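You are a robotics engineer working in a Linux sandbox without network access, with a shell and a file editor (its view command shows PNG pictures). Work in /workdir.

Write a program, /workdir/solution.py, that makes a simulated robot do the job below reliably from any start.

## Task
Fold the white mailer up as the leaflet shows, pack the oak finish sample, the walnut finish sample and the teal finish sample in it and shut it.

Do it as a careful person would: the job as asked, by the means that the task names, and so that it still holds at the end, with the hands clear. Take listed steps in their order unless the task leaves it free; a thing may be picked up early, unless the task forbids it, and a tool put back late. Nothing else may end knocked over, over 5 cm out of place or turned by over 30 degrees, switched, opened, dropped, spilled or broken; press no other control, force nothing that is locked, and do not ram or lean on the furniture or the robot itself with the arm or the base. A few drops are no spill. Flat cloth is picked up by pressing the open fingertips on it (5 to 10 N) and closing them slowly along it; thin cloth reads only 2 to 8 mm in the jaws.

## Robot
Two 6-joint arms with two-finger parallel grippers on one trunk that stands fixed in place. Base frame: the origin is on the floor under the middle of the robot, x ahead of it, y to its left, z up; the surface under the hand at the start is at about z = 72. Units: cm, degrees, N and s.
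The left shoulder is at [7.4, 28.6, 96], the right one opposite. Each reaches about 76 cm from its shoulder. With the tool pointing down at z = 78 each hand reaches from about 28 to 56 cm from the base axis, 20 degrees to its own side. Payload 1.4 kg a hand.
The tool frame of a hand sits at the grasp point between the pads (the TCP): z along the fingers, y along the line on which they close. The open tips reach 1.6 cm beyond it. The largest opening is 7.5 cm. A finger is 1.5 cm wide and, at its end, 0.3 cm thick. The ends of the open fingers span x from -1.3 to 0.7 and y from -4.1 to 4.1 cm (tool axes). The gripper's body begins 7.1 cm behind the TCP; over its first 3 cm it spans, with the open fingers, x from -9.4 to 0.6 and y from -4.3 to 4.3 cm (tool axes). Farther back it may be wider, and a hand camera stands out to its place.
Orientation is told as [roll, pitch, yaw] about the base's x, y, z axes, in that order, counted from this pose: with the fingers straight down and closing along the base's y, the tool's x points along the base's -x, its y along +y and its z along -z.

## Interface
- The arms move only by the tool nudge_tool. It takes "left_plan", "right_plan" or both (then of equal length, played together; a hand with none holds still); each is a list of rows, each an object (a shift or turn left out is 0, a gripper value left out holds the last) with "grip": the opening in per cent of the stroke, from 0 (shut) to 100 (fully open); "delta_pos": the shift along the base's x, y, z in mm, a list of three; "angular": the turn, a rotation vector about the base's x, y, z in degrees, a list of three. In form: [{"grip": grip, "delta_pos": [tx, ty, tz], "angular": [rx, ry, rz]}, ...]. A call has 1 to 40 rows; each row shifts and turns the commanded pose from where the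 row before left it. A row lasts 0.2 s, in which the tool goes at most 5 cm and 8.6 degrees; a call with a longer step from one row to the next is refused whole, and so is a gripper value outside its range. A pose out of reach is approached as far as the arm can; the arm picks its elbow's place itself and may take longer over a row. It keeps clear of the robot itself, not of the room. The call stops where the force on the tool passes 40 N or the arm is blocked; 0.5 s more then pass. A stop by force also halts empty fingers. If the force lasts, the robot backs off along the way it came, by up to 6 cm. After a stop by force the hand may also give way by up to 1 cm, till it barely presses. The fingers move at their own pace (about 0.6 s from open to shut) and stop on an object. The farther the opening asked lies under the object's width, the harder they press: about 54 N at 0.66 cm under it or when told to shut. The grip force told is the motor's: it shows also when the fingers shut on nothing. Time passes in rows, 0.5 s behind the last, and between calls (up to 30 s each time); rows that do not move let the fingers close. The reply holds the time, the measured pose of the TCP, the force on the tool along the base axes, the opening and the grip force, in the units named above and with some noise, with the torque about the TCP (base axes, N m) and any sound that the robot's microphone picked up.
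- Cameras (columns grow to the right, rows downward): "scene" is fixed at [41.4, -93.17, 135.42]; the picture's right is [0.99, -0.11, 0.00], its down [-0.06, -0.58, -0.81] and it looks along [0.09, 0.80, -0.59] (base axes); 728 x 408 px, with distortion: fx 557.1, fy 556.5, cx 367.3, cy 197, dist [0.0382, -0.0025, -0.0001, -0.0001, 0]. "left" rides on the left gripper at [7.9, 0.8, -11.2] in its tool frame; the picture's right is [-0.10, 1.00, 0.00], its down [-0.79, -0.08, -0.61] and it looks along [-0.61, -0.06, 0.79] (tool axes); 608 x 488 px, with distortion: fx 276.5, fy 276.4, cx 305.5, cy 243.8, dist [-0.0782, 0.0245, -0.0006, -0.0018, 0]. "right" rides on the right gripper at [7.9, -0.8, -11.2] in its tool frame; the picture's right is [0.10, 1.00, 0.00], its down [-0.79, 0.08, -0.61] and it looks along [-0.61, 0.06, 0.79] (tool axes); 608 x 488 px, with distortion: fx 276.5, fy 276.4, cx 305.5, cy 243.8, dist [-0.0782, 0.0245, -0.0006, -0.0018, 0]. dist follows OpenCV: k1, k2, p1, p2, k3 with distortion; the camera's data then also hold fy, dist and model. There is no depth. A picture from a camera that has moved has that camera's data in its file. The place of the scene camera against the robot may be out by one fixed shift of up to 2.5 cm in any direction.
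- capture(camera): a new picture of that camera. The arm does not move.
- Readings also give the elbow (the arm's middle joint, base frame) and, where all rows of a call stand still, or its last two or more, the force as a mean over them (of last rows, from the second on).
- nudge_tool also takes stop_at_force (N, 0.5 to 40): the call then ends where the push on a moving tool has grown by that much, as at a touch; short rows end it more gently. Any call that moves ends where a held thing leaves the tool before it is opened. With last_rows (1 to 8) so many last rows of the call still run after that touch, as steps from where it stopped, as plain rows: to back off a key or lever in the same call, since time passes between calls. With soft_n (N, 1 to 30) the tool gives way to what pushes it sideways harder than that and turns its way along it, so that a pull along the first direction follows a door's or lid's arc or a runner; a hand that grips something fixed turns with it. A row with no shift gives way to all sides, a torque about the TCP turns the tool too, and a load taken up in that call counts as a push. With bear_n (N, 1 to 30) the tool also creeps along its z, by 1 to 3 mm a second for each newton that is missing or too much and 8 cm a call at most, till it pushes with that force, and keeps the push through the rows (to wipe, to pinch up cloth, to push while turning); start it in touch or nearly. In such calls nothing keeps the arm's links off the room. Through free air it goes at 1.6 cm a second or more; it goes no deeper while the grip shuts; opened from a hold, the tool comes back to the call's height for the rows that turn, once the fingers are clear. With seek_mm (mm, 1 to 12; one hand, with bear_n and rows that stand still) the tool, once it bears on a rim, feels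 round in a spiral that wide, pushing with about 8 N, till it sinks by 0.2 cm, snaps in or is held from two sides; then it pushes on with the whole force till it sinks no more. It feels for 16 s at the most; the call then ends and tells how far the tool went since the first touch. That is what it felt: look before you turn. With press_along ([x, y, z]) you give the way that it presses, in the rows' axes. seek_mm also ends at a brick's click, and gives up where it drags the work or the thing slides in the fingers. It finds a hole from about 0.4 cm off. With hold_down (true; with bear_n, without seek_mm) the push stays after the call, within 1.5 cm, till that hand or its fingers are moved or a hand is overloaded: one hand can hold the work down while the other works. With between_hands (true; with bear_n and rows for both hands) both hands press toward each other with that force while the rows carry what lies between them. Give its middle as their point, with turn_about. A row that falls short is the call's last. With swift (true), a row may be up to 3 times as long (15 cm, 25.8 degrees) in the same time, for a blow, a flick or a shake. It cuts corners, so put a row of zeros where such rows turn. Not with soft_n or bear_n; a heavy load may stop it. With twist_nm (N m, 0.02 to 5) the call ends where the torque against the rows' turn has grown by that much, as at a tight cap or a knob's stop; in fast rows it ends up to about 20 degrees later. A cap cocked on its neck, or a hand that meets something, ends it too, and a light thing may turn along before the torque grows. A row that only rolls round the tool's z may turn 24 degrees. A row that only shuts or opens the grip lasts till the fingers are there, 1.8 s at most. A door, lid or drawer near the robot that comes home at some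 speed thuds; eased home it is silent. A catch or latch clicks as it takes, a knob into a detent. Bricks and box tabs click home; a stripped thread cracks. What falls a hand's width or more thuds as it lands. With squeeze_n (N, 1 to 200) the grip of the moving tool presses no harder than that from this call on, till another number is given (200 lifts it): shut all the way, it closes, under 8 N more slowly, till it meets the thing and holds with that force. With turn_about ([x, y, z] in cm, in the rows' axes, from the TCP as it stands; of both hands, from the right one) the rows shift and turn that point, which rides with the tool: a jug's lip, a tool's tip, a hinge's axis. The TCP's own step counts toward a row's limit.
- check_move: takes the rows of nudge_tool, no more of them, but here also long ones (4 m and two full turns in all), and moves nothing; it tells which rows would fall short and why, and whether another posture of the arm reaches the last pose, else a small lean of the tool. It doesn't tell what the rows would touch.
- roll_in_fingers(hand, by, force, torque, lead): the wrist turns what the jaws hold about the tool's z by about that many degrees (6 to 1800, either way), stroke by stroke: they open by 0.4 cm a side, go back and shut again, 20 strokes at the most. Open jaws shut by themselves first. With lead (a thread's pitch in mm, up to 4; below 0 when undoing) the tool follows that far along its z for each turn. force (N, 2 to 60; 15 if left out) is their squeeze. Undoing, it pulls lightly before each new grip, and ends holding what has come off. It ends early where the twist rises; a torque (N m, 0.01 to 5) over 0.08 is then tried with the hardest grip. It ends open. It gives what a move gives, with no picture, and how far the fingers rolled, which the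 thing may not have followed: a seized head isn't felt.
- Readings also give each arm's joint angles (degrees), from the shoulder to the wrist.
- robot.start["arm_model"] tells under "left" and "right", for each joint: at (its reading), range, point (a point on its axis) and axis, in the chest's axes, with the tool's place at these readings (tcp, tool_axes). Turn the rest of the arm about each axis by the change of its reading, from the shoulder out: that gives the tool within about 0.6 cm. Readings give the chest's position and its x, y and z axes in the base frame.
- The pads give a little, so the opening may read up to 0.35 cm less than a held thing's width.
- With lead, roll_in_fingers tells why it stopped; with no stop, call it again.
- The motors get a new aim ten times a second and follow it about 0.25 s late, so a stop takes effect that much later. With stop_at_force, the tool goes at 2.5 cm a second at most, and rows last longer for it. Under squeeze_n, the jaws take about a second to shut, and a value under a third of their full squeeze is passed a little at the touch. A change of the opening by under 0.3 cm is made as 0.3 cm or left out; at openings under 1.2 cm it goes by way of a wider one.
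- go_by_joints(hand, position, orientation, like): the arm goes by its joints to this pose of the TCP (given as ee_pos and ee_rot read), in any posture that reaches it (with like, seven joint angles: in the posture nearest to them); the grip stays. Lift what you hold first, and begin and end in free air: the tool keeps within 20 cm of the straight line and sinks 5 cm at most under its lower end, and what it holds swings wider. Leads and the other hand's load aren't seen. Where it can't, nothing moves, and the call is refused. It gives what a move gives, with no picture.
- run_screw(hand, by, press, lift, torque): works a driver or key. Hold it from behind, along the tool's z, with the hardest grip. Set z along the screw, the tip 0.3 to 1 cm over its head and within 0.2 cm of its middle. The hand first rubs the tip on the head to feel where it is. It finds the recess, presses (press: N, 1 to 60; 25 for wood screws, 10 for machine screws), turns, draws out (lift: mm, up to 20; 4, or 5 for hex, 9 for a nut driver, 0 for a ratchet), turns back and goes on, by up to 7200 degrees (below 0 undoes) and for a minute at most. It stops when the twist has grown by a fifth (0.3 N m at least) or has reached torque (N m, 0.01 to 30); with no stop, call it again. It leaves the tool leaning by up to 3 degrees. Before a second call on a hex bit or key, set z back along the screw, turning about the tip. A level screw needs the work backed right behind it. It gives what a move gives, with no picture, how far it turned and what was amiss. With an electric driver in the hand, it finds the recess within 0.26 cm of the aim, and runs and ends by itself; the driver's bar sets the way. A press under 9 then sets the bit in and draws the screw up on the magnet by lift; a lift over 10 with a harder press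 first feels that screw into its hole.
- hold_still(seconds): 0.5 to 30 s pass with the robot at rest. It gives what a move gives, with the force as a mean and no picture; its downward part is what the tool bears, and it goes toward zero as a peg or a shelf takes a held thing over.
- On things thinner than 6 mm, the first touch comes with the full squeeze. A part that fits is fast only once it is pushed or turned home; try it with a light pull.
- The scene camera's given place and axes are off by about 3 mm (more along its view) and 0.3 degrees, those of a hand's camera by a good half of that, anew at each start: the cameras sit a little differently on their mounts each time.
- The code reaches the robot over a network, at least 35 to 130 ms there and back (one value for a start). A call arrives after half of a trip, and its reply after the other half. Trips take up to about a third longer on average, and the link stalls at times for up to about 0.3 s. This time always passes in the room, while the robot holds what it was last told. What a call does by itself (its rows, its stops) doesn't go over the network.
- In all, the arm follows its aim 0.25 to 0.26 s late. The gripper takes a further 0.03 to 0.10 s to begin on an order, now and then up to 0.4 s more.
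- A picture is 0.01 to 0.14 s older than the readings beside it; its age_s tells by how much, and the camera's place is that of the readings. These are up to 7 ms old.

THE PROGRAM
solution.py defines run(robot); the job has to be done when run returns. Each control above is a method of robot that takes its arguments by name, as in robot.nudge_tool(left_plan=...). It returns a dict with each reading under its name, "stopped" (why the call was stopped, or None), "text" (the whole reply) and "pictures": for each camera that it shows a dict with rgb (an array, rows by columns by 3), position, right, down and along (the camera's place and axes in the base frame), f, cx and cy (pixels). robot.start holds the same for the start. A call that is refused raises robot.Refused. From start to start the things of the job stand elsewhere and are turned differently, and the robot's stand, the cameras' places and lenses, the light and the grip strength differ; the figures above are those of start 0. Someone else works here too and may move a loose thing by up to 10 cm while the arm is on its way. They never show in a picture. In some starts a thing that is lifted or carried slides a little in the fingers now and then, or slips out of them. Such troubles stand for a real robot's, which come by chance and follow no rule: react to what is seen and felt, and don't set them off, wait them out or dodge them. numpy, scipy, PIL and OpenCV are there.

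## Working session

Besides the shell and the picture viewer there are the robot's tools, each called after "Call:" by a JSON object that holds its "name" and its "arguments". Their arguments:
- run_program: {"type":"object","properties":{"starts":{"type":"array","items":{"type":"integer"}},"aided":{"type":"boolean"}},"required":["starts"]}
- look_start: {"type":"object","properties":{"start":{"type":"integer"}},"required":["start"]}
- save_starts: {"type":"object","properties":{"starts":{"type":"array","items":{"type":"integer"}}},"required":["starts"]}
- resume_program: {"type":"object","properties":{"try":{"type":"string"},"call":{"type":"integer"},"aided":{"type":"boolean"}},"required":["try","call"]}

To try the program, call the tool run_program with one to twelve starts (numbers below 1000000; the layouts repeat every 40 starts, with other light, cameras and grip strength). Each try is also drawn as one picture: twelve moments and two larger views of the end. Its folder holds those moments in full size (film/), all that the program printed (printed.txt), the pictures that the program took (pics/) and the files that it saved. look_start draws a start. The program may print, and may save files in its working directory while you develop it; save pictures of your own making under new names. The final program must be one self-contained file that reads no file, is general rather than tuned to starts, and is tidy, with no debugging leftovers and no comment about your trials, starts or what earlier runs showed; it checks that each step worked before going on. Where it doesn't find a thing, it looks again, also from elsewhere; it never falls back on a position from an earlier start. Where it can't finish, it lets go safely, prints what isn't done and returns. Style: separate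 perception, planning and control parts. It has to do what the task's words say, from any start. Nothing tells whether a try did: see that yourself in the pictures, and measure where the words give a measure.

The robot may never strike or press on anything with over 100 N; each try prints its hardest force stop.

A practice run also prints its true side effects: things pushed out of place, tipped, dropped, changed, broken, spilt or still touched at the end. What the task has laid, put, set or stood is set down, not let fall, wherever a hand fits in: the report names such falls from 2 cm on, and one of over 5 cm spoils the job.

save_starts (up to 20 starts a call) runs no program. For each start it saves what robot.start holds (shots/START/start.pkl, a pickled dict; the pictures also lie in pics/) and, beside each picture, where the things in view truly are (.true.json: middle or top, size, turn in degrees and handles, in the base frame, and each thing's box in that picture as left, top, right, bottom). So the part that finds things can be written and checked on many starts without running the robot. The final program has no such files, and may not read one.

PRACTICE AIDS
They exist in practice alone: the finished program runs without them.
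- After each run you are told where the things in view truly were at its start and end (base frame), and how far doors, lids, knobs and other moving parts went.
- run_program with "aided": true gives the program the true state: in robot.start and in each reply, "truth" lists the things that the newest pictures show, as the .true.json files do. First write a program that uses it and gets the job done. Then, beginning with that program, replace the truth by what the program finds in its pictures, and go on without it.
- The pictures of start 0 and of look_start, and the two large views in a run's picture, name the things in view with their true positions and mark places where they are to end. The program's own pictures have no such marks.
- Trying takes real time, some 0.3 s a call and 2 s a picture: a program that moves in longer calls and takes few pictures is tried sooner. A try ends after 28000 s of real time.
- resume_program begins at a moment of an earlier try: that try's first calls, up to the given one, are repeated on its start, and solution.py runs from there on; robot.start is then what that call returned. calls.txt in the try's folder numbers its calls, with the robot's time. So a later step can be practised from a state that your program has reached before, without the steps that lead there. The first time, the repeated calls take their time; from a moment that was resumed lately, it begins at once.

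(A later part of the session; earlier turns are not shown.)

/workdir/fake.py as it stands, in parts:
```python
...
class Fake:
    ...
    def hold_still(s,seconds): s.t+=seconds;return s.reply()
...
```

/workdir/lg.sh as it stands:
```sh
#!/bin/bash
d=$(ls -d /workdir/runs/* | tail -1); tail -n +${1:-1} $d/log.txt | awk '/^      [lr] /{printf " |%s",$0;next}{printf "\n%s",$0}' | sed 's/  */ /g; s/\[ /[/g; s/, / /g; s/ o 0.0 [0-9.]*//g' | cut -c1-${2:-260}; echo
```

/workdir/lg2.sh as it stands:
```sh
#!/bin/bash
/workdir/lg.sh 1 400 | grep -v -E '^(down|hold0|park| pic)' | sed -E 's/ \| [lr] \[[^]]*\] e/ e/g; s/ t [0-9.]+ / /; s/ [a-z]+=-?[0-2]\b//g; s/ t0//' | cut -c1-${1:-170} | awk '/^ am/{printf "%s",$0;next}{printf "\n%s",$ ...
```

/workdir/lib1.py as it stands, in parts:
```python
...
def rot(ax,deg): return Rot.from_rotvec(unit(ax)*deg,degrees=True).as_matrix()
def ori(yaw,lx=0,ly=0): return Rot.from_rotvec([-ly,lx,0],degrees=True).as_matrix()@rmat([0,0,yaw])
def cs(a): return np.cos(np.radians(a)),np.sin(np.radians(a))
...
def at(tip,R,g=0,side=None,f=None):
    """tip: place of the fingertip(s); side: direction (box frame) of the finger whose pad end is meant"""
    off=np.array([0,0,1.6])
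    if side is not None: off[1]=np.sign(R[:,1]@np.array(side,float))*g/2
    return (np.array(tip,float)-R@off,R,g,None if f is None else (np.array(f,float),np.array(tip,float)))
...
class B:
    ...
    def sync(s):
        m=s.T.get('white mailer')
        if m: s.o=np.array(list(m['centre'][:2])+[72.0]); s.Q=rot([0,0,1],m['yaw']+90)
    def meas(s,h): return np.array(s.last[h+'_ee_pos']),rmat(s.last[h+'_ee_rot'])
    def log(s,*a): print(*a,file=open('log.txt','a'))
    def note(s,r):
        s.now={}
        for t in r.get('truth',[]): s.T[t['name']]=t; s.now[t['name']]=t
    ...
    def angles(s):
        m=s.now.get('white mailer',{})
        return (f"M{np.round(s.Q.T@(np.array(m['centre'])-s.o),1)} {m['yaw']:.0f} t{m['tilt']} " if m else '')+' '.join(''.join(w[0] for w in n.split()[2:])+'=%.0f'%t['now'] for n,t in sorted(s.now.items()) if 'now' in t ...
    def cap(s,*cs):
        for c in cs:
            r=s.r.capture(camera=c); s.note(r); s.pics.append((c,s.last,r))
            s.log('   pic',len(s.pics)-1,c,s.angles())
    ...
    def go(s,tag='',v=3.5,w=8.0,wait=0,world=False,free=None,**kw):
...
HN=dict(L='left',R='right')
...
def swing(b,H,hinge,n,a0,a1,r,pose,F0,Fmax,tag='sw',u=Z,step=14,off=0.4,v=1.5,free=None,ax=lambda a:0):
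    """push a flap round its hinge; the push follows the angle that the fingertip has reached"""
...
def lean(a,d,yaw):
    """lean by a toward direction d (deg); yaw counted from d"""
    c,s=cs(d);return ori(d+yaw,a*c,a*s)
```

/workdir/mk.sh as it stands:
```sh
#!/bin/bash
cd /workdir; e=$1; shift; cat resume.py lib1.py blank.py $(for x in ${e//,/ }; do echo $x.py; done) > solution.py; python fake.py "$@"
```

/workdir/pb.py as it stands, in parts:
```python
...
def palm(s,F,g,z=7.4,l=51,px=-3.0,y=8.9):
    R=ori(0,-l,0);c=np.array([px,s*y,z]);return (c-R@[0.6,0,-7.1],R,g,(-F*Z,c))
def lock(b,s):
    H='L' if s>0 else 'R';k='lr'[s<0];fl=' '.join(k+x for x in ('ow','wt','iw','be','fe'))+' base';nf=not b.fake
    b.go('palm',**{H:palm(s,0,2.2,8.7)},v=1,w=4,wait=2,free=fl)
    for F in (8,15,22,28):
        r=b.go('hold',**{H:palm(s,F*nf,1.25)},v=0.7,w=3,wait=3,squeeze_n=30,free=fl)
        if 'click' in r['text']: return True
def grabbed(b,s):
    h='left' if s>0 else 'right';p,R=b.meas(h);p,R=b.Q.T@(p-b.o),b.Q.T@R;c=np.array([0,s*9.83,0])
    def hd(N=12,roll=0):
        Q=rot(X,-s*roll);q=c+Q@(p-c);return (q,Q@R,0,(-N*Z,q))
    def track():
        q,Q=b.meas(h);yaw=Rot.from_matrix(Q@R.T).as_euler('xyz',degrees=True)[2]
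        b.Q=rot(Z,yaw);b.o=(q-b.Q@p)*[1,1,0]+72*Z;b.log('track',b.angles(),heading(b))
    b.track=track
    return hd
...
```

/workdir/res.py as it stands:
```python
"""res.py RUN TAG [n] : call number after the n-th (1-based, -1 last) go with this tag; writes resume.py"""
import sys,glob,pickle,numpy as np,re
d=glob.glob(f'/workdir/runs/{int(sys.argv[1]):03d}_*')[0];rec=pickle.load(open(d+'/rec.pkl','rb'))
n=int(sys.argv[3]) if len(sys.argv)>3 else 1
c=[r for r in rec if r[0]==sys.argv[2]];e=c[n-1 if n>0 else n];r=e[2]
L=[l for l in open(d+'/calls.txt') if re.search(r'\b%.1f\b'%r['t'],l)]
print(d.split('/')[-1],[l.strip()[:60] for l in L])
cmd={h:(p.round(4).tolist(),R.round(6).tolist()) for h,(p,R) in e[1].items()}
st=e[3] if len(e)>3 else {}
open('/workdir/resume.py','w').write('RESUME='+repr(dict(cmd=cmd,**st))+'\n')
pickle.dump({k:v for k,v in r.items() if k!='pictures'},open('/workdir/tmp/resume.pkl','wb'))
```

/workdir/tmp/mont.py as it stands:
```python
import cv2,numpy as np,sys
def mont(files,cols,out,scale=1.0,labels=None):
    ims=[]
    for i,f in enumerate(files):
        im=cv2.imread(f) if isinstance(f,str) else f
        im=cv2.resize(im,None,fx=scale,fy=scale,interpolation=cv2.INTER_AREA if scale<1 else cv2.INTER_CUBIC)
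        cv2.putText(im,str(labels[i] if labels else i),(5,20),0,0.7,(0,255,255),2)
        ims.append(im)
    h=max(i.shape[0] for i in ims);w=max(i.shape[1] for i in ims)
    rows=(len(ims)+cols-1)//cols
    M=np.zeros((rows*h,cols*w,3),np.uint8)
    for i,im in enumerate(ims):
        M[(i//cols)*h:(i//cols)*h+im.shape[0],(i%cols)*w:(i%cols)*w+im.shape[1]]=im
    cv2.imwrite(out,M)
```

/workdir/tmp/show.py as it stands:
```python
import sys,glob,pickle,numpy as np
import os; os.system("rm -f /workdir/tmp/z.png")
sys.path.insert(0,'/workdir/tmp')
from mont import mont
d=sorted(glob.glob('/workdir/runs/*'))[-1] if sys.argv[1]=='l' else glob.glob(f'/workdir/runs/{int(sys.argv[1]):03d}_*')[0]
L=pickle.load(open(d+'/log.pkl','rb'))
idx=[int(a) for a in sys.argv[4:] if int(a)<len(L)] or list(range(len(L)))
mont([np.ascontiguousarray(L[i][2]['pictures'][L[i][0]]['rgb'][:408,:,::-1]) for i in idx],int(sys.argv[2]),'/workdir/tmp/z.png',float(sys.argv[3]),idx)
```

Call:
{"name": "resume_program", "arguments": {"try": "049_start21", "call": 151, "aided": true}}

```text
start 21: the program ran to its end; ended at 365 s after 52 calls; force stops 0; side effects: sample mailer right side is still touched; sample mailer right inner is still touched; sample mailer left side is still touched; sample mailer left inner is still touched; sample mailer front is still touched; sample mailer right roll is still touched; picture: runs/052_start21/film.png
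truly, at the start (base frame, cm): white mailer middle [40.7, 5.3, 72.1], turned -67.0 degrees; oak finish sample middle [36.9, -24.5, 74.2], turned -94.0 degrees; white mailer inside top [41.0, 5.5, 72.3], turned -67.0 degrees; walnut finish sample middle [45.8, -25.0, 74.2], turned -94.0 degrees; teal finish sample middle [54.8, -25.6, 74.2], turned -94.0 degrees; white mailer front wall middle [32.5, 1.8, 72.1], turned to 0.0 degrees (shut 90.0, open 0.0); white mailer left front ear middle [27.9, 12.9, 72.1], turned to -0.0 degrees (shut 90.0, open 0.0); sample board middle [45.8, -25.0, 72.7], turned -94.0 degrees; white mailer right front ear middle [37.3, -9.2, 72.1], turned to -0.0 degrees (shut 90.0, open 0.0); white mailer left outer wall middle [35.5, 17.3, 72.1], turned to -0.0 degrees (shut 90.0, open 0.0); white mailer right inner wall middle [48.6, -13.3, 72.1], turned to 0.0 degrees (shut 90.0, open 0.0); white mailer left wall top middle [34.1, 20.6, 72.1], turned to 0.0 degrees (shut 90.0, open 0.0); white mailer right wall top middle [47.2, -10.0, 72.1], turned to 0.0 degrees (shut 90.0, open 0.0); white mailer right outer wall middle [45.8, -6.7, 72.1], turned to -0.0 degrees (shut 90.0, open 0.0); white mailer left inner wall middle [32.7, 23.9, 72.1], turned to 0.0 degrees (shut 90.0, open 0.0); white mailer back wall middle [48.9, 8.8, 72.1], turned to -0.0 degrees (shut 90.0, open 0.0)
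truly, at the end (base frame, cm): white mailer middle [42.9, 11.4, 72.1], turned -89.0 degrees; walnut finish sample middle [45.8, -25.0, 74.2], turned -94.0 degrees; teal finish sample middle [54.8, -25.6, 74.2], turned -94.0 degrees; white mailer left outer wall middle [42.7, 21.2, 75.4], turned to 90.4 degrees (shut 90.0, open 0.0); white mailer right outer wall middle [43.2, 1.6, 75.4], turned to 89.7 degrees (shut 90.0, open 0.0); white mailer right inner wall middle [43.1, 2.2, 75.5], turned to 92.0 degrees (shut 90.0, open 0.0); white mailer right back ear middle [46.4, 2.0, 75.4], turned to 89.5 degrees (shut 90.0, open 0.0); white mailer left front ear middle [39.4, 20.8, 75.3], turned to 91.0 degrees (shut 90.0, open 0.0); white mailer left wall top middle [42.7, 20.9, 78.8], turned to 68.7 degrees (shut 90.0, open 0.0); white mailer right wall top middle [43.2, 1.9, 78.7], turned to 88.5 degrees (shut 90.0, open 0.0); white mailer right front ear middle [39.9, 1.8, 75.3], turned to 89.5 degrees (shut 90.0, open 0.0); white mailer right lid wing middle [49.4, 0.5, 84.2], turned to 1.4 degrees (shut 90.0, open 0.0); white mailer front wall middle [37.2, 11.3, 75.4], turned to 88.3 degrees (shut 90.0, open 0.0); white mailer back wall middle [48.7, 11.6, 75.4], turned to 87.9 degrees (shut 90.0, open 0.0); white mailer left lid wing middle [48.7, 22.7, 84.2], turned to 3.4 degrees (shut 90.0, open 0.0); white mailer lid middle [49.1, 11.6, 84.1], turned to -1.4 degrees (shut 90.0, open 0.0)
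truly, parts that move: white mailer front wall turns from 90 (shut) to 0 (open) degrees: 0 at the start, 0 to 89.8 on the way, 88.3 at the end; white mailer left front ear turns from 90 (shut) to 0 (open) degrees: -0 at the start, -1 to 146.6 on the way, 91 at the end; white mailer right front ear turns from 90 (shut) to 0 (open) degrees: -0 at the start, -0 to 90 on the way, 89.5 at the end; white mailer left outer wall turns from 90 (shut) to 0 (open) degrees: -0 at the start, -0 to 90.4 on the way, 90.4 at the end; white mailer right inner wall turns from 90 (shut) to 0 (open) degrees: 0 at the start, 0 to 93.1 on the way, 92 at the end; white mailer left wall top turns from 90 (shut) to 0 (open) degrees: 0 at the start, 0 to 98.2 on the way, 68.7 at the end; white mailer right wall top turns from 90 (shut) to 0 (open) degrees: 0 at the start, 0 to 88.5 on the way, 88.5 at the end; white mailer right outer wall turns from 90 (shut) to 0 (open) degrees: -0 at the start, -0 to 90.4 on the way, 89.7 at the end
```

```bash
cd /workdir; ./lg2.sh 200 | sed -E 's/ (rbe|rfe|riw|row|rwt)=[0-9]+//g' | grep -v -E '^(lbe|lfe|e[012])'
```

```text
rb2 M[-0.1 0.4 0.1] -82 bw=91 fw=90 llw=6 e [-0.1 -0.2 -0.1] F [1.9 1.1 0.1]
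hold M[0.1 -0. 0.2] -83 bw=91 fw=90 llw=6 e [0.2 0.2 0.3] F [1.2 0.9 14.2] o 0.92 38.2
track M[0. -0.2 0.2] -83 bw=91 fw=90 llw=6 8.739361518267273
track M[0.1 -0.2 0.2] -84 bw=91 lbe=78 8.762339373732518
track M[0.2 -0.2 0.1] -84 bw=91 fw=88 lfe=87 llw=6 8.931194435454014
pk0 M[0.2 -0.2 0.1] -84 bw=91 fw=88 lbe=78 lfe=87 llw=6 e [-0.1 0.1 -0.1] F [0.8 0.4 -0.3]
pk1 M[0.2 -0.2 0.1] -84 bw=91 fw=88 lbe=78 lfe=87 e [0.3 0.4 0.3] F [-1.2 0.4 1.2]
pk2 M[0.2 -0.2 0.1] -84 bw=91 fw=88 lbe=78 lfe=87 llw=3 e [-0.1 0. 0. ] F [0.9 0.0 -1.1]
s0 M[0.2 -0.2 0.1] -84 bw=91 fw=88 e [-0.3 -0.1 0.4] F [-1.3 -1.3 0.4]
tilt M[0.6 -0.2 1.5] -85 t8 bw=91 fw=88 e [-0.1 -0. 0.1] F [-0.5 -1.2 -0.5] e [0.5 0. 0.7] F [-1.4 -0.1 4.4] o 0.88 35.3
under M[0.6 -0.2 1.5] -85 t8 bw=91 fw=88 e [-0.2 -0. -0.1] F [0.5 0.0 0.0]
hold M[0.7 -0.1 0.2] -86 bw=91 fw=88 lfe=87 liw=6 low=10 lwt=7 e [0.2 0.2 0.4] F [-0.4 -1.5 14.5] o 0.88 35.4
track M[0.5 -0.2 0.2] -86 bw=91 fw=88 lfe=87 liw=6 low=10 lwt=7 8.909268203414626
up M[0.5 -0.2 0.2] -86 t1 bw=88 fw=88 lfe=87 liw=10 low=34 lwt=11 e [0.1 0.5 -0.3] F [1.5 2.4 -0.2]
up M[0.5 -0.2 0.2] -86 bw=88 lfe=89 liw=6 llw=3 low=81 lwt=7 e [-0.2 0.4 -0.2] F [2.0 1.1 -0.6]
roll M[0.5 -0.2 0.1] -86 bw=88 lfe=90 liw=10 llw=3 low=90 lwt=12 e [-0.4 -0.1 0. ] F [-0.1 2.2 0.9] o 2.99 0.0
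roll M[0.5 -0.2 0.1] -86 lbe=90 lfe=90 liw=14 llw=3 low=90 lwt=31 e [-0.4 -0.1 -0.1] F [-0.7 1.9 1.5] o 5.02 0.1
roll M[0.5 -0.2 0.1] -86 lbe=90 lfe=90 liw=14 llw=3 low=90 lwt=54 e [-0.4 -0.2 -0.2] F [-1.6 1.3 2.0] o 6.46 0.3
roll M[0.5 -0.2 0.1] -86 fw=88 lbe=89 lfe=89 liw=12 llw=3 low=87 lwt=82 e [-0.5 0.2 -0.3] F [-0.6 -0.5 1.3] o 6.46 0.0
vee M[0.5 -0.2 0.1] -86 fw=88 lbe=89 lfe=89 liw=33 low=85 lwt=84 e [-0.7 0.1 -0.3] F [-1.3 0.5 3.4] o 5.45 0.1
vee M[0.5 -0.2 0.2] -86 fw=88 lbe=89 lfe=89 liw=32 low=89 lwt=98 e [-0.3 -0.2 -0.1] F [1.0 2.3 1.2] o 4.28 1.7
vee M[0.5 -0.2 0.1] -86 fw=88 lbe=89 lfe=89 liw=58 low=89 lwt=98 e [-0. 0.1 0.1] F [-0.4 -0.1 3.9] o 2.57 2.0
track M[0.5 -0.2 0.1] -86 fw=88 lbe=89 lfe=89 liw=58 low=89 lwt=98 9.009268203414626
palm M[0.9 -0.3 0.2] -88 fw=88 lbe=90 lfe=90 liw=65 low=89 lwt=96 e [-2.1 0.1 -1.4] F [-5.0 -0.3 4.1] o 2.25 5.0
hold M[1.1 -0.6 0.1] -88 fw=88 lbe=90 lfe=91 liw=90 low=90 lwt=78 e [-1.7 0.1 -0.1] F [-13.4 5.6 19.2] o 1.76 27.8
hold M[1.1 -0.7 0.1] -89 fw=88 lbe=90 lfe=91 liw=100 low=90 lwt=72 e [-1.6 0.2 -0.2] F [-15.4 5.6 25.0] o 1.51 23.4
hold M[1.1 -0.7 0.1] -89 fw=88 lbe=91 lfe=92 liw=104 low=90 lwt=70 e [-1.6 0.4 -0.7] F [-10.0 4.8 27.1] o 1.42 18.9
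hold M[1.1 -0.7 0.1] -89 fw=88 lbe=92 lfe=92 liw=105 low=90 lwt=70 e [-1.9 0.6 -1.1] F [-8.8 4.1 27.8] o 1.4 16.7
hold M[1.1 -0.7 0.1] -89 fw=88 lbe=90 lfe=91 liw=107 low=90 lwt=69 e [-1.4 0.2 -0.7] F [-5.8 3.2 7.2] o 1.39 8.2
```

```bash
cd /workdir; python tmp/show.py l 2 1 1 2 3;  grep -A1 -E '^(vee|palm|hold)' runs/052_start21/log.txt | grep '^      l' | tail -9
```

```text
      l [-0.4  8.5  4.7] e [-0.7  0.1 -0.3] F [-1.3, 0.5, 3.4] o 5.45 0.1
      l [-0.   8.4  3.5] e [-0.3 -0.2 -0.1] F [1.0, 2.3, 1.2] o 4.28 1.7
      l [0.3 9.2 2.7] e [-0.   0.1  0.1] F [-0.4, -0.1, 3.9] o 2.57 2.0
      l [2.  9.  2.3] e [-2.1  0.1 -1.4] F [-5.0, -0.3, 4.1] o 2.25 5.0
      l [2.5 9.  2.2] e [-1.7  0.1 -0.1] F [-13.4, 5.6, 19.2] o 1.76 27.8
      l [2.5 9.1 2.1] e [-1.6  0.2 -0.2] F [-15.4, 5.6, 25.0] o 1.51 23.4
      l [2.5 9.3 1.7] e [-1.6  0.4 -0.7] F [-10.0, 4.8, 27.1] o 1.42 18.9
      l [2.3 9.5 1.3] e [-1.9  0.6 -1.1] F [-8.8, 4.1, 27.8] o 1.4 16.7
      l [2.7 9.1 1.7] e [-1.4  0.2 -0.7] F [-5.8, 3.2, 7.2] o 1.39 8.2
```

View /workdir/tmp/z.png

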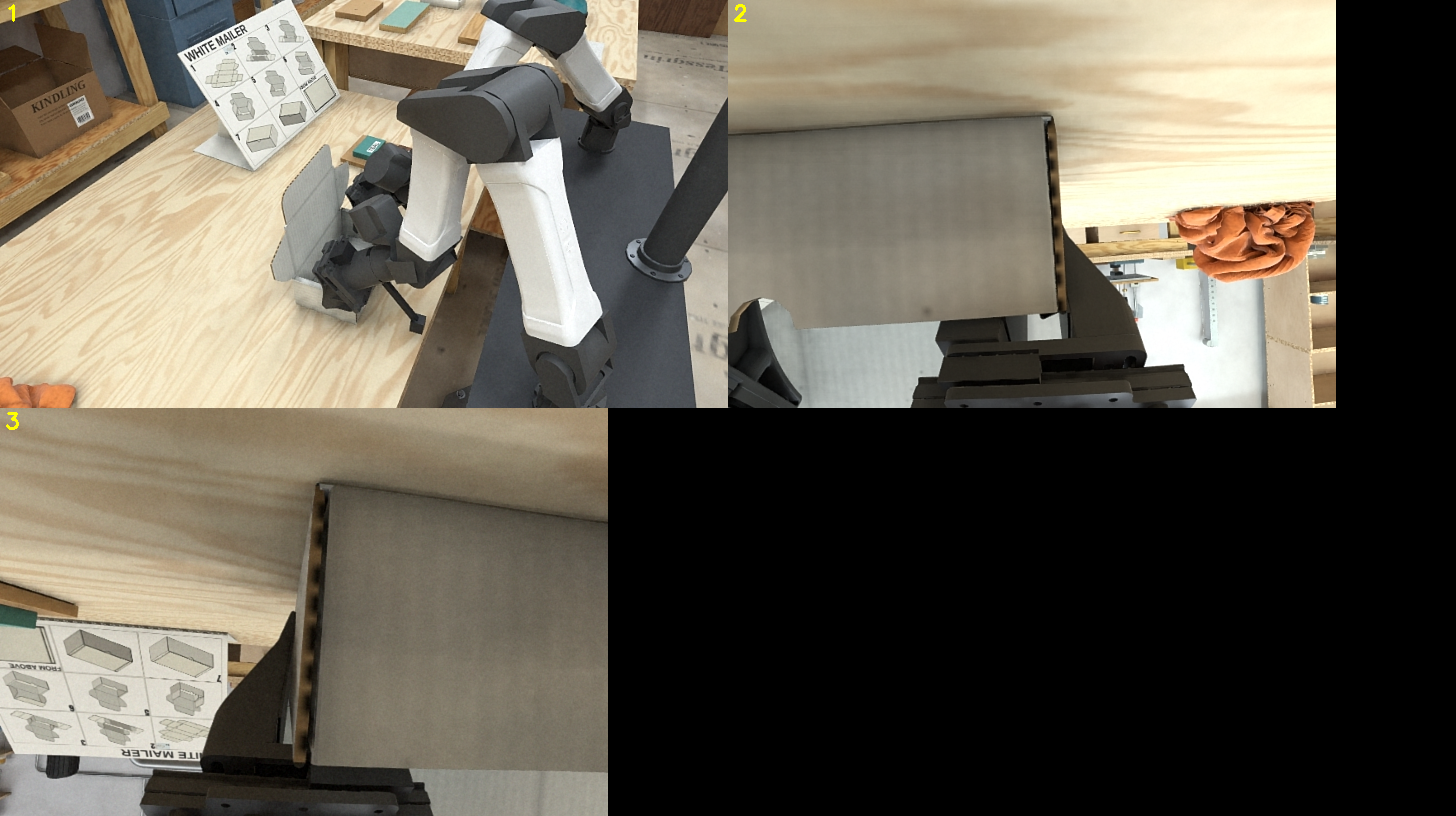

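```bash
cd /workdir; python res.py 052 vee 3
python - <<'E'
s=open('pb.py').read()
i=s.index("def lock");j=s.index("def grabbed")
s=s[:i]+'''def lock(b,s):
    H='L' if s>0 else 'R';k='lr'[s<0];fl=' '.join(k+x for x in ('ow','wt','iw','be','fe'))+' base';nf=not b.fake
    b.go('palm',**{H:palm(s,0,2.8,8.7,y=8.8)},v=1,w=4,wait=1,free=fl)
    b.go('pinch',**{H:palm(s,0,0,8.7,y=9.3)},v=1,w=4,wait=5,squeeze_n=20,free=fl)
    for F in (8,15,22,28):
        r=b.go('hold',**{H:palm(s,F*nf,0,y=9.3)},v=0.7,w=3,wait=3,squeeze_n=4,free=fl)
        if 'click' in r['text']: return True
'''+s[j:]
s=s.replace("px=-3.0","px=-3.8")
open('pb.py','w').write(s)
E
cat > e11.py <<'E'
def main(b):
    lock(b,1)
    b.go('hold',L=palm(1,2,0,y=9.3),v=0.7,w=2,wait=2)
    b.cap('scene')
E
./mk.sh pb,e11 21
```

```text
052_start21 ['194 349.3 s nudge_tool']
time 11
```

Call:
{"name": "resume_program", "arguments": {"try": "052_start21", "call": 194, "aided": true}}

```text
start 21: the program ran to its end; ended at 365 s after 8 calls; force stops 0; side effects: sample mailer right side is still touched; sample mailer right inner is still touched; sample mailer left side is still touched; sample mailer left inner is still touched; picture: runs/053_start21/film.png
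truly, at the start (base frame, cm): white mailer middle [40.7, 5.3, 72.1], turned -67.0 degrees; oak finish sample middle [36.9, -24.5, 74.2], turned -94.0 degrees; white mailer inside top [41.0, 5.5, 72.3], turned -67.0 degrees; walnut finish sample middle [45.8, -25.0, 74.2], turned -94.0 degrees; teal finish sample middle [54.8, -25.6, 74.2], turned -94.0 degrees; white mailer front wall middle [32.5, 1.8, 72.1], turned to 0.0 degrees (shut 90.0, open 0.0); white mailer left front ear middle [27.9, 12.9, 72.1], turned to -0.0 degrees (shut 90.0, open 0.0); sample board middle [45.8, -25.0, 72.7], turned -94.0 degrees; white mailer right front ear middle [37.3, -9.2, 72.1], turned to -0.0 degrees (shut 90.0, open 0.0); white mailer left outer wall middle [35.5, 17.3, 72.1], turned to -0.0 degrees (shut 90.0, open 0.0); white mailer right inner wall middle [48.6, -13.3, 72.1], turned to 0.0 degrees (shut 90.0, open 0.0); white mailer left wall top middle [34.1, 20.6, 72.1], turned to 0.0 degrees (shut 90.0, open 0.0); white mailer right wall top middle [47.2, -10.0, 72.1], turned to 0.0 degrees (shut 90.0, open 0.0); white mailer right outer wall middle [45.8, -6.7, 72.1], turned to -0.0 degrees (shut 90.0, open 0.0); white mailer left inner wall middle [32.7, 23.9, 72.1], turned to 0.0 degrees (shut 90.0, open 0.0); white mailer back wall middle [48.9, 8.8, 72.1], turned to -0.0 degrees (shut 90.0, open 0.0)
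truly, at the end (base frame, cm): white mailer middle [42.2, 12.0, 72.2], turned -85.0 degrees; white mailer inside top [42.6, 12.0, 72.4], turned -85.0 degrees; walnut finish sample middle [45.8, -25.0, 74.2], turned -94.0 degrees; teal finish sample middle [54.8, -25.6, 74.2], turned -94.0 degrees; white mailer left inner wall middle [41.5, 20.2, 75.7], turned to 70.6 degrees (shut 90.0, open 0.0); white mailer left outer wall middle [41.3, 21.8, 75.6], turned to 89.1 degrees (shut 90.0, open 0.0); white mailer right outer wall middle [43.0, 2.1, 75.4], turned to 89.7 degrees (shut 90.0, open 0.0); white mailer right inner wall middle [42.9, 2.8, 75.5], turned to 92.2 degrees (shut 90.0, open 0.0); white mailer right back ear middle [46.2, 2.7, 75.4], turned to 89.5 degrees (shut 90.0, open 0.0); white mailer left wall top middle [41.4, 21.5, 78.8], turned to 92.6 degrees (shut 90.0, open 0.0); white mailer left back ear middle [44.6, 21.7, 75.5], turned to 89.4 degrees (shut 90.0, open 0.0); white mailer right wall top middle [43.0, 2.5, 78.7], turned to 88.2 degrees (shut 90.0, open 0.0); white mailer right front ear middle [39.7, 2.2, 75.3], turned to 89.5 degrees (shut 90.0, open 0.0); white mailer right lid wing middle [49.2, 1.4, 84.1], turned to 1.4 degrees (shut 90.0, open 0.0); white mailer back wall middle [47.9, 12.4, 75.5], turned to 87.9 degrees (shut 90.0, open 0.0); white mailer left lid wing middle [47.3, 23.5, 84.3], turned to 3.4 degrees (shut 90.0, open 0.0)
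truly, parts that move: white mailer front wall turns from 90 (shut) to 0 (open) degrees: 0 at the start, 0 to 89.8 on the way, 88.4 at the end; white mailer left front ear turns from 90 (shut) to 0 (open) degrees: -0 at the start, -1 to 146.6 on the way, 89.4 at the end; white mailer right front ear turns from 90 (shut) to 0 (open) degrees: -0 at the start, -0 to 90 on the way, 89.5 at the end; white mailer left outer wall turns from 90 (shut) to 0 (open) degrees: -0 at the start, -0 to 90.4 on the way, 89.1 at the end; white mailer right inner wall turns from 90 (shut) to 0 (open) degrees: 0 at the start, 0 to 93.1 on the way, 92.2 at the end; white mailer left wall top turns from 90 (shut) to 0 (open) degrees: 0 at the start, 0 to 98.3 on the way, 92.6 at the end; white mailer right wall top turns from 90 (shut) to 0 (open) degrees: 0 at the start, 0 to 88.4 on the way, 88.2 at the end; white mailer right outer wall turns from 90 (shut) to 0 (open) degrees: -0 at the start, -0 to 90.4 on the way, 89.7 at the end
```

```bash
cd /workdir; ./lg.sh | sed -E 's/ (rbe|rfe|riw|row|rwt)=[0-9]+//g'
```

```text
palm t 351.7 M[0.6 -0.2 0.2] -86 t0 fw=88 lbe=90 lfe=90 liw=54 llw=3 low=90 lwt=98 rlw=1 | l [2.5 8.8 3. ] e [-0.9 0. -0.7] F [0.1 0.4 0.4] o 2.63 1.4
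pinch t 353.5 M[0.6 -0.2 0.2] -86 t0 bw=88 lbe=89 lfe=89 liw=65 llw=3 low=89 lwt=96 rlw=1 | l [2.5 9.2 3.1] e [-0.8 -0.1 -0.6] F [-2.2 0.7 0.0] o 1.93 17.0
hold t 356.2 M[0.6 -0.2 0.1] -86 t0 bw=88 lbe=89 lfe=89 liw=67 llw=3 low=89 lwt=95 rlw=1 | l [2.8 9.2 2.5] e [-0.6 -0.1 0.1] F [-4.8 -0.3 9.8] o 2.09 5.9
hold t 358.4 M[0.6 -0.2 0.1] -86 t0 bw=88 lbe=89 lfe=89 liw=67 llw=3 low=89 lwt=95 rlw=1 | l [2.9 9.2 2.2] e [-0.5 -0.1 -0.2] F [-2.5 0.5 11.5] o 2.14 6.2
hold t 360.7 M[0.6 -0.2 0.1] -86 t0 bw=88 lbe=89 lfe=89 liw=67 llw=3 low=89 lwt=95 rlw=1 | l [2.7 9.2 1.8] e [-0.6 -0.1 -0.6] F [-1.0 -0.2 12.2] o 2.21 7.3
hold t 363.2 M[0.9 -0.3 0.3] -86 t1 bw=88 lbe=89 lfe=89 liw=71 llw=3 low=89 lwt=93 rlw=1 stopped in row 7 (left hand): the arm was blocked; the commanded pose is now the measured one | l [3.2 8.9 1.9] e [-0.1 -0.4 -0.5] F [-0
hold t 364.6 M[0.5 -0. 0.2] -85 t0 bw=88 lbe=89 lfe=89 liw=71 llw=3 low=89 lwt=93 rlw=1 | l [2.7 9.2 1.9] e [-0.6 -0.1 -0.5] F [1.2 -0.3 -0.6] o 2.29 2.8
 pic 0 scene M[0.5 -0. 0.2] -85 t0 bw=88 lbe=89 liw=71 llw=3 low=89 lwt=93 rlw=1
```

```bash
cd /workdir; python - <<'E'
s=open('pb.py').read()
i=s.index("    b.go('palm'");j=s.index("    for F in (8,15")
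s=s[:i]+'''    P=ori(0,-33,0)
    b.go('low',**{H:at([0.5,s*8.9,1.5],P,2.8)},v=1,wait=1,free=fl)
    b.go('pinch',**{H:at([0.5,s*9.4,1.5],P,0)},v=1,wait=5,squeeze_n=40,free=fl)
    b.go('palm',**{H:[at([0.5,s*9.4,1.5],P,1.6),palm(s,0,1.6,8.3,y=9.3)]},v=1,w=4,wait=1,free=fl)
'''+s[j:]
open('pb.py','w').write(s)
E
./mk.sh pb,e11 21
```

```text
time 12
```

Call:
{"name": "resume_program", "arguments": {"try": "052_start21", "call": 194, "aided": true}}

```text
start 21: the program ran to its end; ended at 368 s after 9 calls; force stops 0; side effects: sample mailer right side is still touched; sample mailer right inner is still touched; sample mailer left side is still touched; sample mailer left inner is still touched; sample mailer right roll is still touched; picture: runs/054_start21/film.png
truly, at the start (base frame, cm): white mailer middle [40.7, 5.3, 72.1], turned -67.0 degrees; oak finish sample middle [36.9, -24.5, 74.2], turned -94.0 degrees; white mailer inside top [41.0, 5.5, 72.3], turned -67.0 degrees; walnut finish sample middle [45.8, -25.0, 74.2], turned -94.0 degrees; teal finish sample middle [54.8, -25.6, 74.2], turned -94.0 degrees; white mailer front wall middle [32.5, 1.8, 72.1], turned to 0.0 degrees (shut 90.0, open 0.0); white mailer left front ear middle [27.9, 12.9, 72.1], turned to -0.0 degrees (shut 90.0, open 0.0); sample board middle [45.8, -25.0, 72.7], turned -94.0 degrees; white mailer right front ear middle [37.3, -9.2, 72.1], turned to -0.0 degrees (shut 90.0, open 0.0); white mailer left outer wall middle [35.5, 17.3, 72.1], turned to -0.0 degrees (shut 90.0, open 0.0); white mailer right inner wall middle [48.6, -13.3, 72.1], turned to 0.0 degrees (shut 90.0, open 0.0); white mailer left wall top middle [34.1, 20.6, 72.1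], turned to 0.0 degrees (shut 90.0, open 0.0); white mailer right wall top middle [47.2, -10.0, 72.1], turned to 0.0 degrees (shut 90.0, open 0.0); white mailer right outer wall middle [45.8, -6.7, 72.1], turned to -0.0 degrees (shut 90.0, open 0.0); white mailer left inner wall middle [32.7, 23.9, 72.1], turned to 0.0 degrees (shut 90.0, open 0.0); white mailer back wall middle [48.9, 8.8, 72.1], turned to -0.0 degrees (shut 90.0, open 0.0)
truly, at the end (base frame, cm): white mailer middle [42.3, 11.7, 72.2], turned -86.0 degrees; walnut finish sample middle [45.8, -25.0, 74.2], turned -94.0 degrees; teal finish sample middle [54.8, -25.6, 74.2], turned -94.0 degrees; white mailer left inner wall middle [41.7, 20.6, 75.7], turned to 101.4 degrees (shut 90.0, open 0.0); white mailer left outer wall middle [41.6, 21.6, 75.4], turned to 89.4 degrees (shut 90.0, open 0.0); white mailer right outer wall middle [43.0, 1.9, 75.4], turned to 89.8 degrees (shut 90.0, open 0.0); white mailer right inner wall middle [42.9, 2.6, 75.5], turned to 92.1 degrees (shut 90.0, open 0.0); white mailer right back ear middle [46.2, 2.5, 75.4], turned to 89.5 degrees (shut 90.0, open 0.0); white mailer left wall top middle [41.7, 21.3, 78.8], turned to 72.1 degrees (shut 90.0, open 0.0); white mailer right wall top middle [43.0, 2.3, 78.7], turned to 88.4 degrees (shut 90.0, open 0.0); white mailer right front ear middle [39.7, 2.0, 75.3], turned to 89.5 degrees (shut 90.0, open 0.0); white mailer right lid wing middle [49.2, 1.1, 84.2], turned to 1.4 degrees (shut 90.0, open 0.0); white mailer back wall middle [48.1, 12.1, 75.4], turned to 87.9 degrees (shut 90.0, open 0.0); white mailer front wall middle [36.6, 11.4, 75.4], turned to 88.3 degrees (shut 90.0, open 0.0); white mailer left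 lid wing middle [47.6, 23.2, 84.2], turned to 3.4 degrees (shut 90.0, open 0.0); white mailer lid middle [48.5, 12.2, 84.1], turned to -1.4 degrees (shut 90.0, open 0.0)
truly, parts that move: white mailer front wall turns from 90 (shut) to 0 (open) degrees: 0 at the start, 0 to 88.4 on the way, 88.3 at the end; white mailer left front ear turns from 90 (shut) to 0 (open) degrees: -0 at the start, -0 to -0 on the way, -0 at the end; white mailer right front ear turns from 90 (shut) to 0 (open) degrees: -0 at the start, -0 to 89.5 on the way, 89.5 at the end; white mailer left outer wall turns from 90 (shut) to 0 (open) degrees: -0 at the start, -0 to 90.4 on the way, 89.4 at the end; white mailer right inner wall turns from 90 (shut) to 0 (open) degrees: 0 at the start, 0 to 92.1 on the way, 92.1 at the end; white mailer left wall top turns from 90 (shut) to 0 (open) degrees: 0 at the start, 0 to 98.2 on the way, 72.1 at the end; white mailer right wall top turns from 90 (shut) to 0 (open) degrees: 0 at the start, 0 to 88.4 on the way, 88.4 at the end; white mailer right outer wall turns from 90 (shut) to 0 (open) degrees: -0 at the start, -0 to 89.8 on the way, 89.8 at the end
```

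```bash
cd /workdir; ./lg.sh 1 330| sed -E 's/ (rbe|rfe|riw|row|rwt|rlw|llw)=[0-9]+//g'
```

```text
low t 351.1 M[0.5 -0.2 0.1] -86 t0 bw=88 fw=88 liw=61 low=89 lwt=98 l=-1 | l [0.6 8.9 1.8] e [0.1 -0. 0.3] F [0.1 0.9 2.0] o 2.72 1.2
pinch t 352.9 M[0.5 -0.2 0.1] -86 t0 bw=88 fw=88 liw=98 low=90 lwt=73 l=-1 | l [0.7 9.3 1.9] e [0.2 -0.1 0.4] F [-3.7 3.1 3.6] o 1.6 28.7
palm t 354.9 M[0.6 -0.2 0.2] -86 t0 bw=88 fw=88 liw=98 low=89 lwt=74 l=-1 | l [1.3 9.4 2. ] e [-2. 0.1 -1.3] F [-3.4 -0.4 1.0] o 1.55 6.0
hold t 357.4 M[0.6 -0.3 0.1] -86 t0 bw=88 fw=88 liw=99 low=90 lwt=73 l=-1 | l [1.7 9.5 1.8] e [-1.6 0.2 -0.6] F [-5.5 1.2 12.8] o 1.57 6.2
hold t 359.6 M[0.6 -0.3 0.1] -86 t0 bw=88 fw=88 liw=100 low=90 lwt=73 l=-1 | l [1.8 9.5 1.6] e [-1.5 0.2 -0.8] F [-5.1 0.0 15.2] o 1.55 5.9
hold t 361.9 M[0.6 -0.3 0.1] -86 t0 bw=88 fw=88 liw=100 low=89 lwt=73 l=-1 | l [1.9 9.6 1.4] e [-1.5 0.3 -1. ] F [-1.3 -0.1 17.3] o 1.55 4.8
hold t 363.9 M[0.6 -0.3 0.1] -86 t0 bw=88 fw=88 liw=101 low=90 lwt=72 l=-1 | l [1.9 9.6 1.3] e [-1.5 0.3 -1.1] F [-2.9 0.7 23.6] o 1.55 5.9
hold t 368.1 M[0.6 -0.3 0.2] -86 t0 bw=88 fw=88 liw=101 low=89 lwt=72 l=-1 | l [2.2 9.4 1.4] e [-1.1 0.1 -0.9] F [-0.5 -0.2 -0.3] o 1.51 3.8
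 pic 0 scene M[0.6 -0.3 0.2] -86 t0 bw=88 fw=88 liw=101 low=89 lwt=72 l=-1
```

```bash
cd /workdir; python - <<'E'
s=open('pb.py').read()
s=s.replace("at([0.5,s*8.9,1.5],P,2.8)}","at([0.5,s*8.7,0.9],P,3.2)}").replace("at([0.5,s*9.4,1.5],P,0)},v=1,wait=5,squeeze_n=40","at([0.5,s*9.4,0.9],P,0)},v=1,wait=5,squeeze_n=200").replace("[at([0.5,s*9.4,1.5],P,1.6),palm(s,0,1.6,8.3,y=9.3)]","[at([0.5,s*9.4,0.9],P,1.5)]*3+[palm(s,0,1.5,8.3,y=9.3)]")
open('pb.py','w').write(s)
E
./mk.sh pb,e11 21
```

```text
time 13
```

Call:
{"name": "resume_program", "arguments": {"try": "052_start21", "call": 194, "aided": true}}

```text
start 21: the program ran to its end; ended at 360 s after 6 calls; force stops 0; side effects: sample mailer right side is still touched; sample mailer right inner is still touched; sample mailer left side is still touched; sample mailer left inner is still touched; sample mailer right roll is still touched; picture: runs/055_start21/film.png
truly, at the start (base frame, cm): white mailer middle [40.7, 5.3, 72.1], turned -67.0 degrees; oak finish sample middle [36.9, -24.5, 74.2], turned -94.0 degrees; white mailer inside top [41.0, 5.5, 72.3], turned -67.0 degrees; walnut finish sample middle [45.8, -25.0, 74.2], turned -94.0 degrees; teal finish sample middle [54.8, -25.6, 74.2], turned -94.0 degrees; white mailer front wall middle [32.5, 1.8, 72.1], turned to 0.0 degrees (shut 90.0, open 0.0); white mailer left front ear middle [27.9, 12.9, 72.1], turned to -0.0 degrees (shut 90.0, open 0.0); sample board middle [45.8, -25.0, 72.7], turned -94.0 degrees; white mailer right front ear middle [37.3, -9.2, 72.1], turned to -0.0 degrees (shut 90.0, open 0.0); white mailer left outer wall middle [35.5, 17.3, 72.1], turned to -0.0 degrees (shut 90.0, open 0.0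); white mailer right inner wall middle [48.6, -13.3, 72.1], turned to 0.0 degrees (shut 90.0, open 0.0); white mailer left wall top middle [34.1, 20.6, 72.1], turned to 0.0 degrees (shut 90.0, open 0.0); white mailer right wall top middle [47.2, -10.0, 72.1], turned to 0.0 degrees (shut 90.0, open 0.0); white mailer right outer wall middle [45.8, -6.7, 72.1], turned to -0.0 degrees (shut 90.0, open 0.0); white mailer left inner wall middle [32.7, 23.9, 72.1], turned to 0.0 degrees (shut 90.0, open 0.0); white mailer back wall middle [48.9, 8.8, 72.1], turned to -0.0 degrees (shut 90.0, open 0.0)
truly, at the end (base frame, cm): white mailer middle [42.2, 11.7, 72.1], turned -86.0 degrees; walnut finish sample middle [45.8, -25.0, 74.2], turned -94.0 degrees; teal finish sample middle [54.8, -25.6, 74.2], turned -94.0 degrees; white mailer left inner wall middle [41.5, 20.9, 75.6], turned to 100.1 degrees (shut 90.0, open 0.0); white mailer left outer wall middle [41.5, 21.5, 75.4], turned to 90.0 degrees (shut 90.0, open 0.0); white mailer right outer wall middle [43.0, 1.9, 75.4], turned to 89.9 degrees (shut 90.0, open 0.0); white mailer right inner wall middle [42.9, 2.6, 75.5], turned to 92.1 degrees (shut 90.0, open 0.0); white mailer right back ear middle [46.1, 2.5, 75.3], turned to 89.5 degrees (shut 90.0, open 0.0); white mailer left wall top middle [41.5, 21.2, 78.7], turned to 80.3 degrees (shut 90.0, open 0.0); white mailer right wall top middle [42.9, 2.3, 78.7], turned to 88.4 degrees (shut 90.0, open 0.0); white mailer right front ear middle [39.8, 2.0, 75.3], turned to 89.5 degrees (shut 90.0, open 0.0); white mailer left lid wing middle [47.2, 23.3, 84.2], turned to 3.4 degrees (shut 90.0, open 0.0); white mailer right lid wing middle [49.0, 1.1, 84.2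], turned to 1.4 degrees (shut 90.0, open 0.0); white mailer back wall middle [47.9, 12.2, 75.4], turned to 88.9 degrees (shut 90.0, open 0.0); white mailer front wall middle [36.5, 11.3, 75.4], turned to 88.9 degrees (shut 90.0, open 0.0); white mailer lid middle [48.2, 12.2, 84.1], turned to -1.1 degrees (shut 90.0, open 0.0)
truly, parts that move: white mailer front wall turns from 90 (shut) to 0 (open) degrees: 0 at the start, 0 to 88.9 on the way, 88.9 at the end; white mailer left front ear turns from 90 (shut) to 0 (open) degrees: -0 at the start, -0 to -0 on the way, -0 at the end; white mailer right front ear turns from 90 (shut) to 0 (open) degrees: -0 at the start, -0 to 89.5 on the way, 89.5 at the end; white mailer left outer wall turns from 90 (shut) to 0 (open) degrees: -0 at the start, -0 to 90 on the way, 90 at the end; white mailer right inner wall turns from 90 (shut) to 0 (open) degrees: 0 at the start, 0 to 92.1 on the way, 92.1 at the end; white mailer left wall top turns from 90 (shut) to 0 (open) degrees: 0 at the start, 0 to 98.2 on the way, 80.3 at the end; white mailer right wall top turns from 90 (shut) to 0 (open) degrees: 0 at the start, 0 to 88.4 on the way, 88.4 at the end; white mailer right outer wall turns from 90 (shut) to 0 (open) degrees: -0 at the start, -0 to 89.9 on the way, 89.9 at the end
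```

```bash
cd /workdir; ./lg.sh 1 330| sed -E 's/ (rbe|rfe|riw|row|rwt|rlw|llw)=[0-9]+//g'
```

```text
low t 351.1 M[0.5 -0.2 0.1] -86 t0 bw=88 fw=88 liw=58 low=89 lwt=98 l=-1 | l [0.8 8.7 1.2] e [0.3 -0. 0.3] F [1.0 0.5 1.7] o 3.2 0.8
pinch t 352.9 M[0.5 -0.3 0.1] -86 t0 bw=87 fw=88 liw=106 low=90 lwt=74 l=-1 | l [0.8 9.6 1.3] e [0.3 0.2 0.4] F [-1.9 2.5 2.2] o 0.92 58.9
palm t 355.5 M[0.5 -0.3 0.2] -86 t0 bw=87 fw=88 liw=101 low=90 lwt=78 l=-1 | l [3.1 9.3 3.3] e [-0.2 -0. -0. ] F [-0.3 -0.4 -0.1] o 1.51 0.1
hold t 358.0 M[0.5 -0.3 0.1] -86 t0 bw=89 fw=89 liw=100 low=90 lwt=80 l=-1 heard: click click | l [3.2 9.5 2.6] e [-0.2 0.2 0.2] F [-2.0 0.2 7.8] o 1.06 5.1
hold t 359.8 M[0.5 -0.3 0.1] -86 t0 bw=89 fw=89 liw=100 low=90 lwt=80 l=-1 | l [3.2 9.4 2.6] e [-0.1 0.1 0.2] F [-2.4 1.1 3.6] o 1.08 5.2
 pic 0 scene M[0.5 -0.3 0.1] -86 t0 bw=89 fw=89 liw=100 low=90 lwt=80 l=-1
```

```bash
cd /workdir
python res.py 055 hold 2
cat > pc.py <<'E'
def flat(s,psi,l=65): return lean(l,s*(90+psi),s*-180+0)@np.eye(3) if 0 else rot(Z,s*psi)@ori(0,0,s*l)
def wing(b,s,top=170,dwell=8):
    H='L' if s>0 else 'R';k='lr'[s<0]+'lw';n=s*Y;u=-X;hinge=np.array([5.65,s*8.75,12.2])
    pose=lambda a:flat(s,np.interp(a,[0,90,170],[12,25,62]))
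    p=hinge+3.8*n+2.8*X
    b.go('w0',**{H:[at(p+8*n+[-3,0,0],pose(0)),at(p+5*n,pose(0)),at(p,pose(0))]},free='')
    a=swing(b,H,hinge,n,0,top,4.0,pose,1.2,3.5,k,u=u,off=0.7,step=25,free=k+' lid')
    b.note(b.r.hold_still(seconds=dwell));b.log('dwell',b.angles());b.A[k]=88
    P=lambda a:at(hinge+4*(n*cs(a)[0]+u*cs(a)[1])+0.9*(n*cs(a)[1]-u*cs(a)[0]),pose(max(a,90)))
    b.go('w1',**{H:[P(a) for a in (150,125,100,75,60)]},v=2.5,free=k)
    b.go('w2',**{H:at([-1,s*17,14],pose(90))},free=k)
def unwall(b,s):
    H='L' if s>0 else 'R';h=HN[H];p,R=b.meas(h);p,R=b.Q.T@(p-b.o),b.Q.T@R
    b.go('un0',**{H:(p,R,0,None)},v=1,w=3,wait=1)
    b.go('un1',**{H:[(p,R,3,None)]},wait=2)
    b.go('un2',**{H:[(p+[-1,0,5],R,3,None),(p+[-3,s*3,9],R,3,None)]},v=2.5,free='low liw lwt row riw rwt lbe lfe rbe rfe')
def corner(b,s):
    H='L' if s>0 else 'R';P=ori(0,-54,0);p=np.array([-1.6,s*9.5,4.8])
    b.go('c0',**{H:[at(p+[-4,s*5,8],P,3.5),at(p+[-1.5,0,5],P,3.5),at(p,P,3.5)]},v=2.5,free='low liw lwt row riw rwt lbe lfe rbe rfe')
    b.go('c1',**{H:at(p,P,0)},wait=4,squeeze_n=30)
    return grabbed(b,s)
E
cat > e12.py <<'E'
def main(b):
    b.A=dict(fw=90,bw=90,rbe=90,rfe=90,row=90,rwt=90,riw=90,lbe=90,lfe=90,low=90,lwt=90,liw=90)
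    b.cap('scene');b.sync()
    b.go('hold',L=palm(1,18*(not b.fake),0,y=9.3),v=0.7,w=3,wait=2)
    b.go('hold',L=palm(1,2,0,y=9.3),v=1,w=3,wait=2)
    unwall(b,1)
    wing(b,1)
    b.cap('scene','left');b.sync()
    hd=corner(b,1)
    b.go('hold',L=hd(10),v=1,w=3,wait=2)
    b.cap('scene','left')
E
./mk.sh pb,pc,e12 21 -v
```

```text
055_start21 ['199 359.8 s nudge_tool']
   hold ik0.0 arms 5.2 m5 m5 plat 9.8 cam low 1.2 cam  l[ 19  32 144 -45 108  15] lim29
   hold ik0.0 arms 5.8 m5 m5 plat 10.5 cam low 1.1 cam  l[ 19  33 144 -44 108  15] lim31
   un0 ik0.0 arms 5.8 m5 m5 plat 10.5 cam low 1.1 cam  l[ 19  33 144 -44 108  15] lim31
   un1 ik0.0 arms 5.8 m5 m5 plat 10.5 cam low 1.1 cam  l[ 19  33 144 -44 108  15] lim31
   un2 ik0.0 arms 5.9 m5 m5 plat 6.7 cam low 2.8 cam card 2.0 l.f2 fw l[ 16   3 151 -22 105  13] lim24
   w0 ik0.0 arms 11.7 rail m5 plat 7.4 cam low 11.0 cam card 1.6 l.f1 llw l[-15  53  81  45  25   2] lim17
   llw ik0.0 arms 15.3 f2 root plat 15.7 cam low 12.0 rail card 5.9 l.f1 lwt l[-17  43 100  31  25   6] lim23
   llw ik0.0 arms 14.3 f2 root plat 13.7 cam low 12.0 rail card 5.5 l.f1 lwt l[-16  37 112  17  26  16] lim23
   llw ik0.0 arms 12.7 f2 root plat 12.2 cam low 12.0 rail card 5.2 l.f1 lwt l[-15  33 122   1  28  27] lim25
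   llw ik0.0 arms 11.0 f2 root plat 11.2 cam low 12.0 rail card 5.2 l.f1 lwt l[-12  29 133 -20  33  43] lim28
   llw ik0.0 arms 9.3 f2 root plat 10.8 cam low 12.0 rail card 4.9 l.f2 tuck l[ -7  26 145 -44  44  61] lim30
   llw ik0.0 arms 7.6 cam m5 plat 11.2 cam low 12.0 rail card 4.3 l.f2 tuck l[ -1  26 151 -57  59  74] lim24
   llw ik0.0 arms 4.1 cam m5 plat 11.7 m4 low 12.0 rail card 3.7 l.f2 tuck l[  5  27 152 -63  73  82] lim23
   w1 ik0.0 arms 5.9 cam m5 plat 10.8 cam low 12.0 rail card 1.6 l.f2 lid l[-16  33 122   0  28  28] lim23
   w2 ik0.0 arms 16.4 f2 f1 plat 9.6 cam low 12.9 rail card 7.0 l.f2 lid l[-27  30 119  27  25   5] lim23
!! c0 ik0.0 arms 6.2 m5 m5 plat 2.0 cam low 2.9 cam card 0.4 l.f2 fw l[ 24  23 157 -51 112  17] lim10
   c1 ik0.0 arms 6.2 m5 m5 plat 5.9 cam low 2.9 cam  l[ 24  23 157 -51 112  17] lim18
   hold ik0.0 arms 6.2 m5 m5 plat 2.7 cam low 2.1 cam  l[ 24  25 159 -43 111  17] lim16
time 36
```

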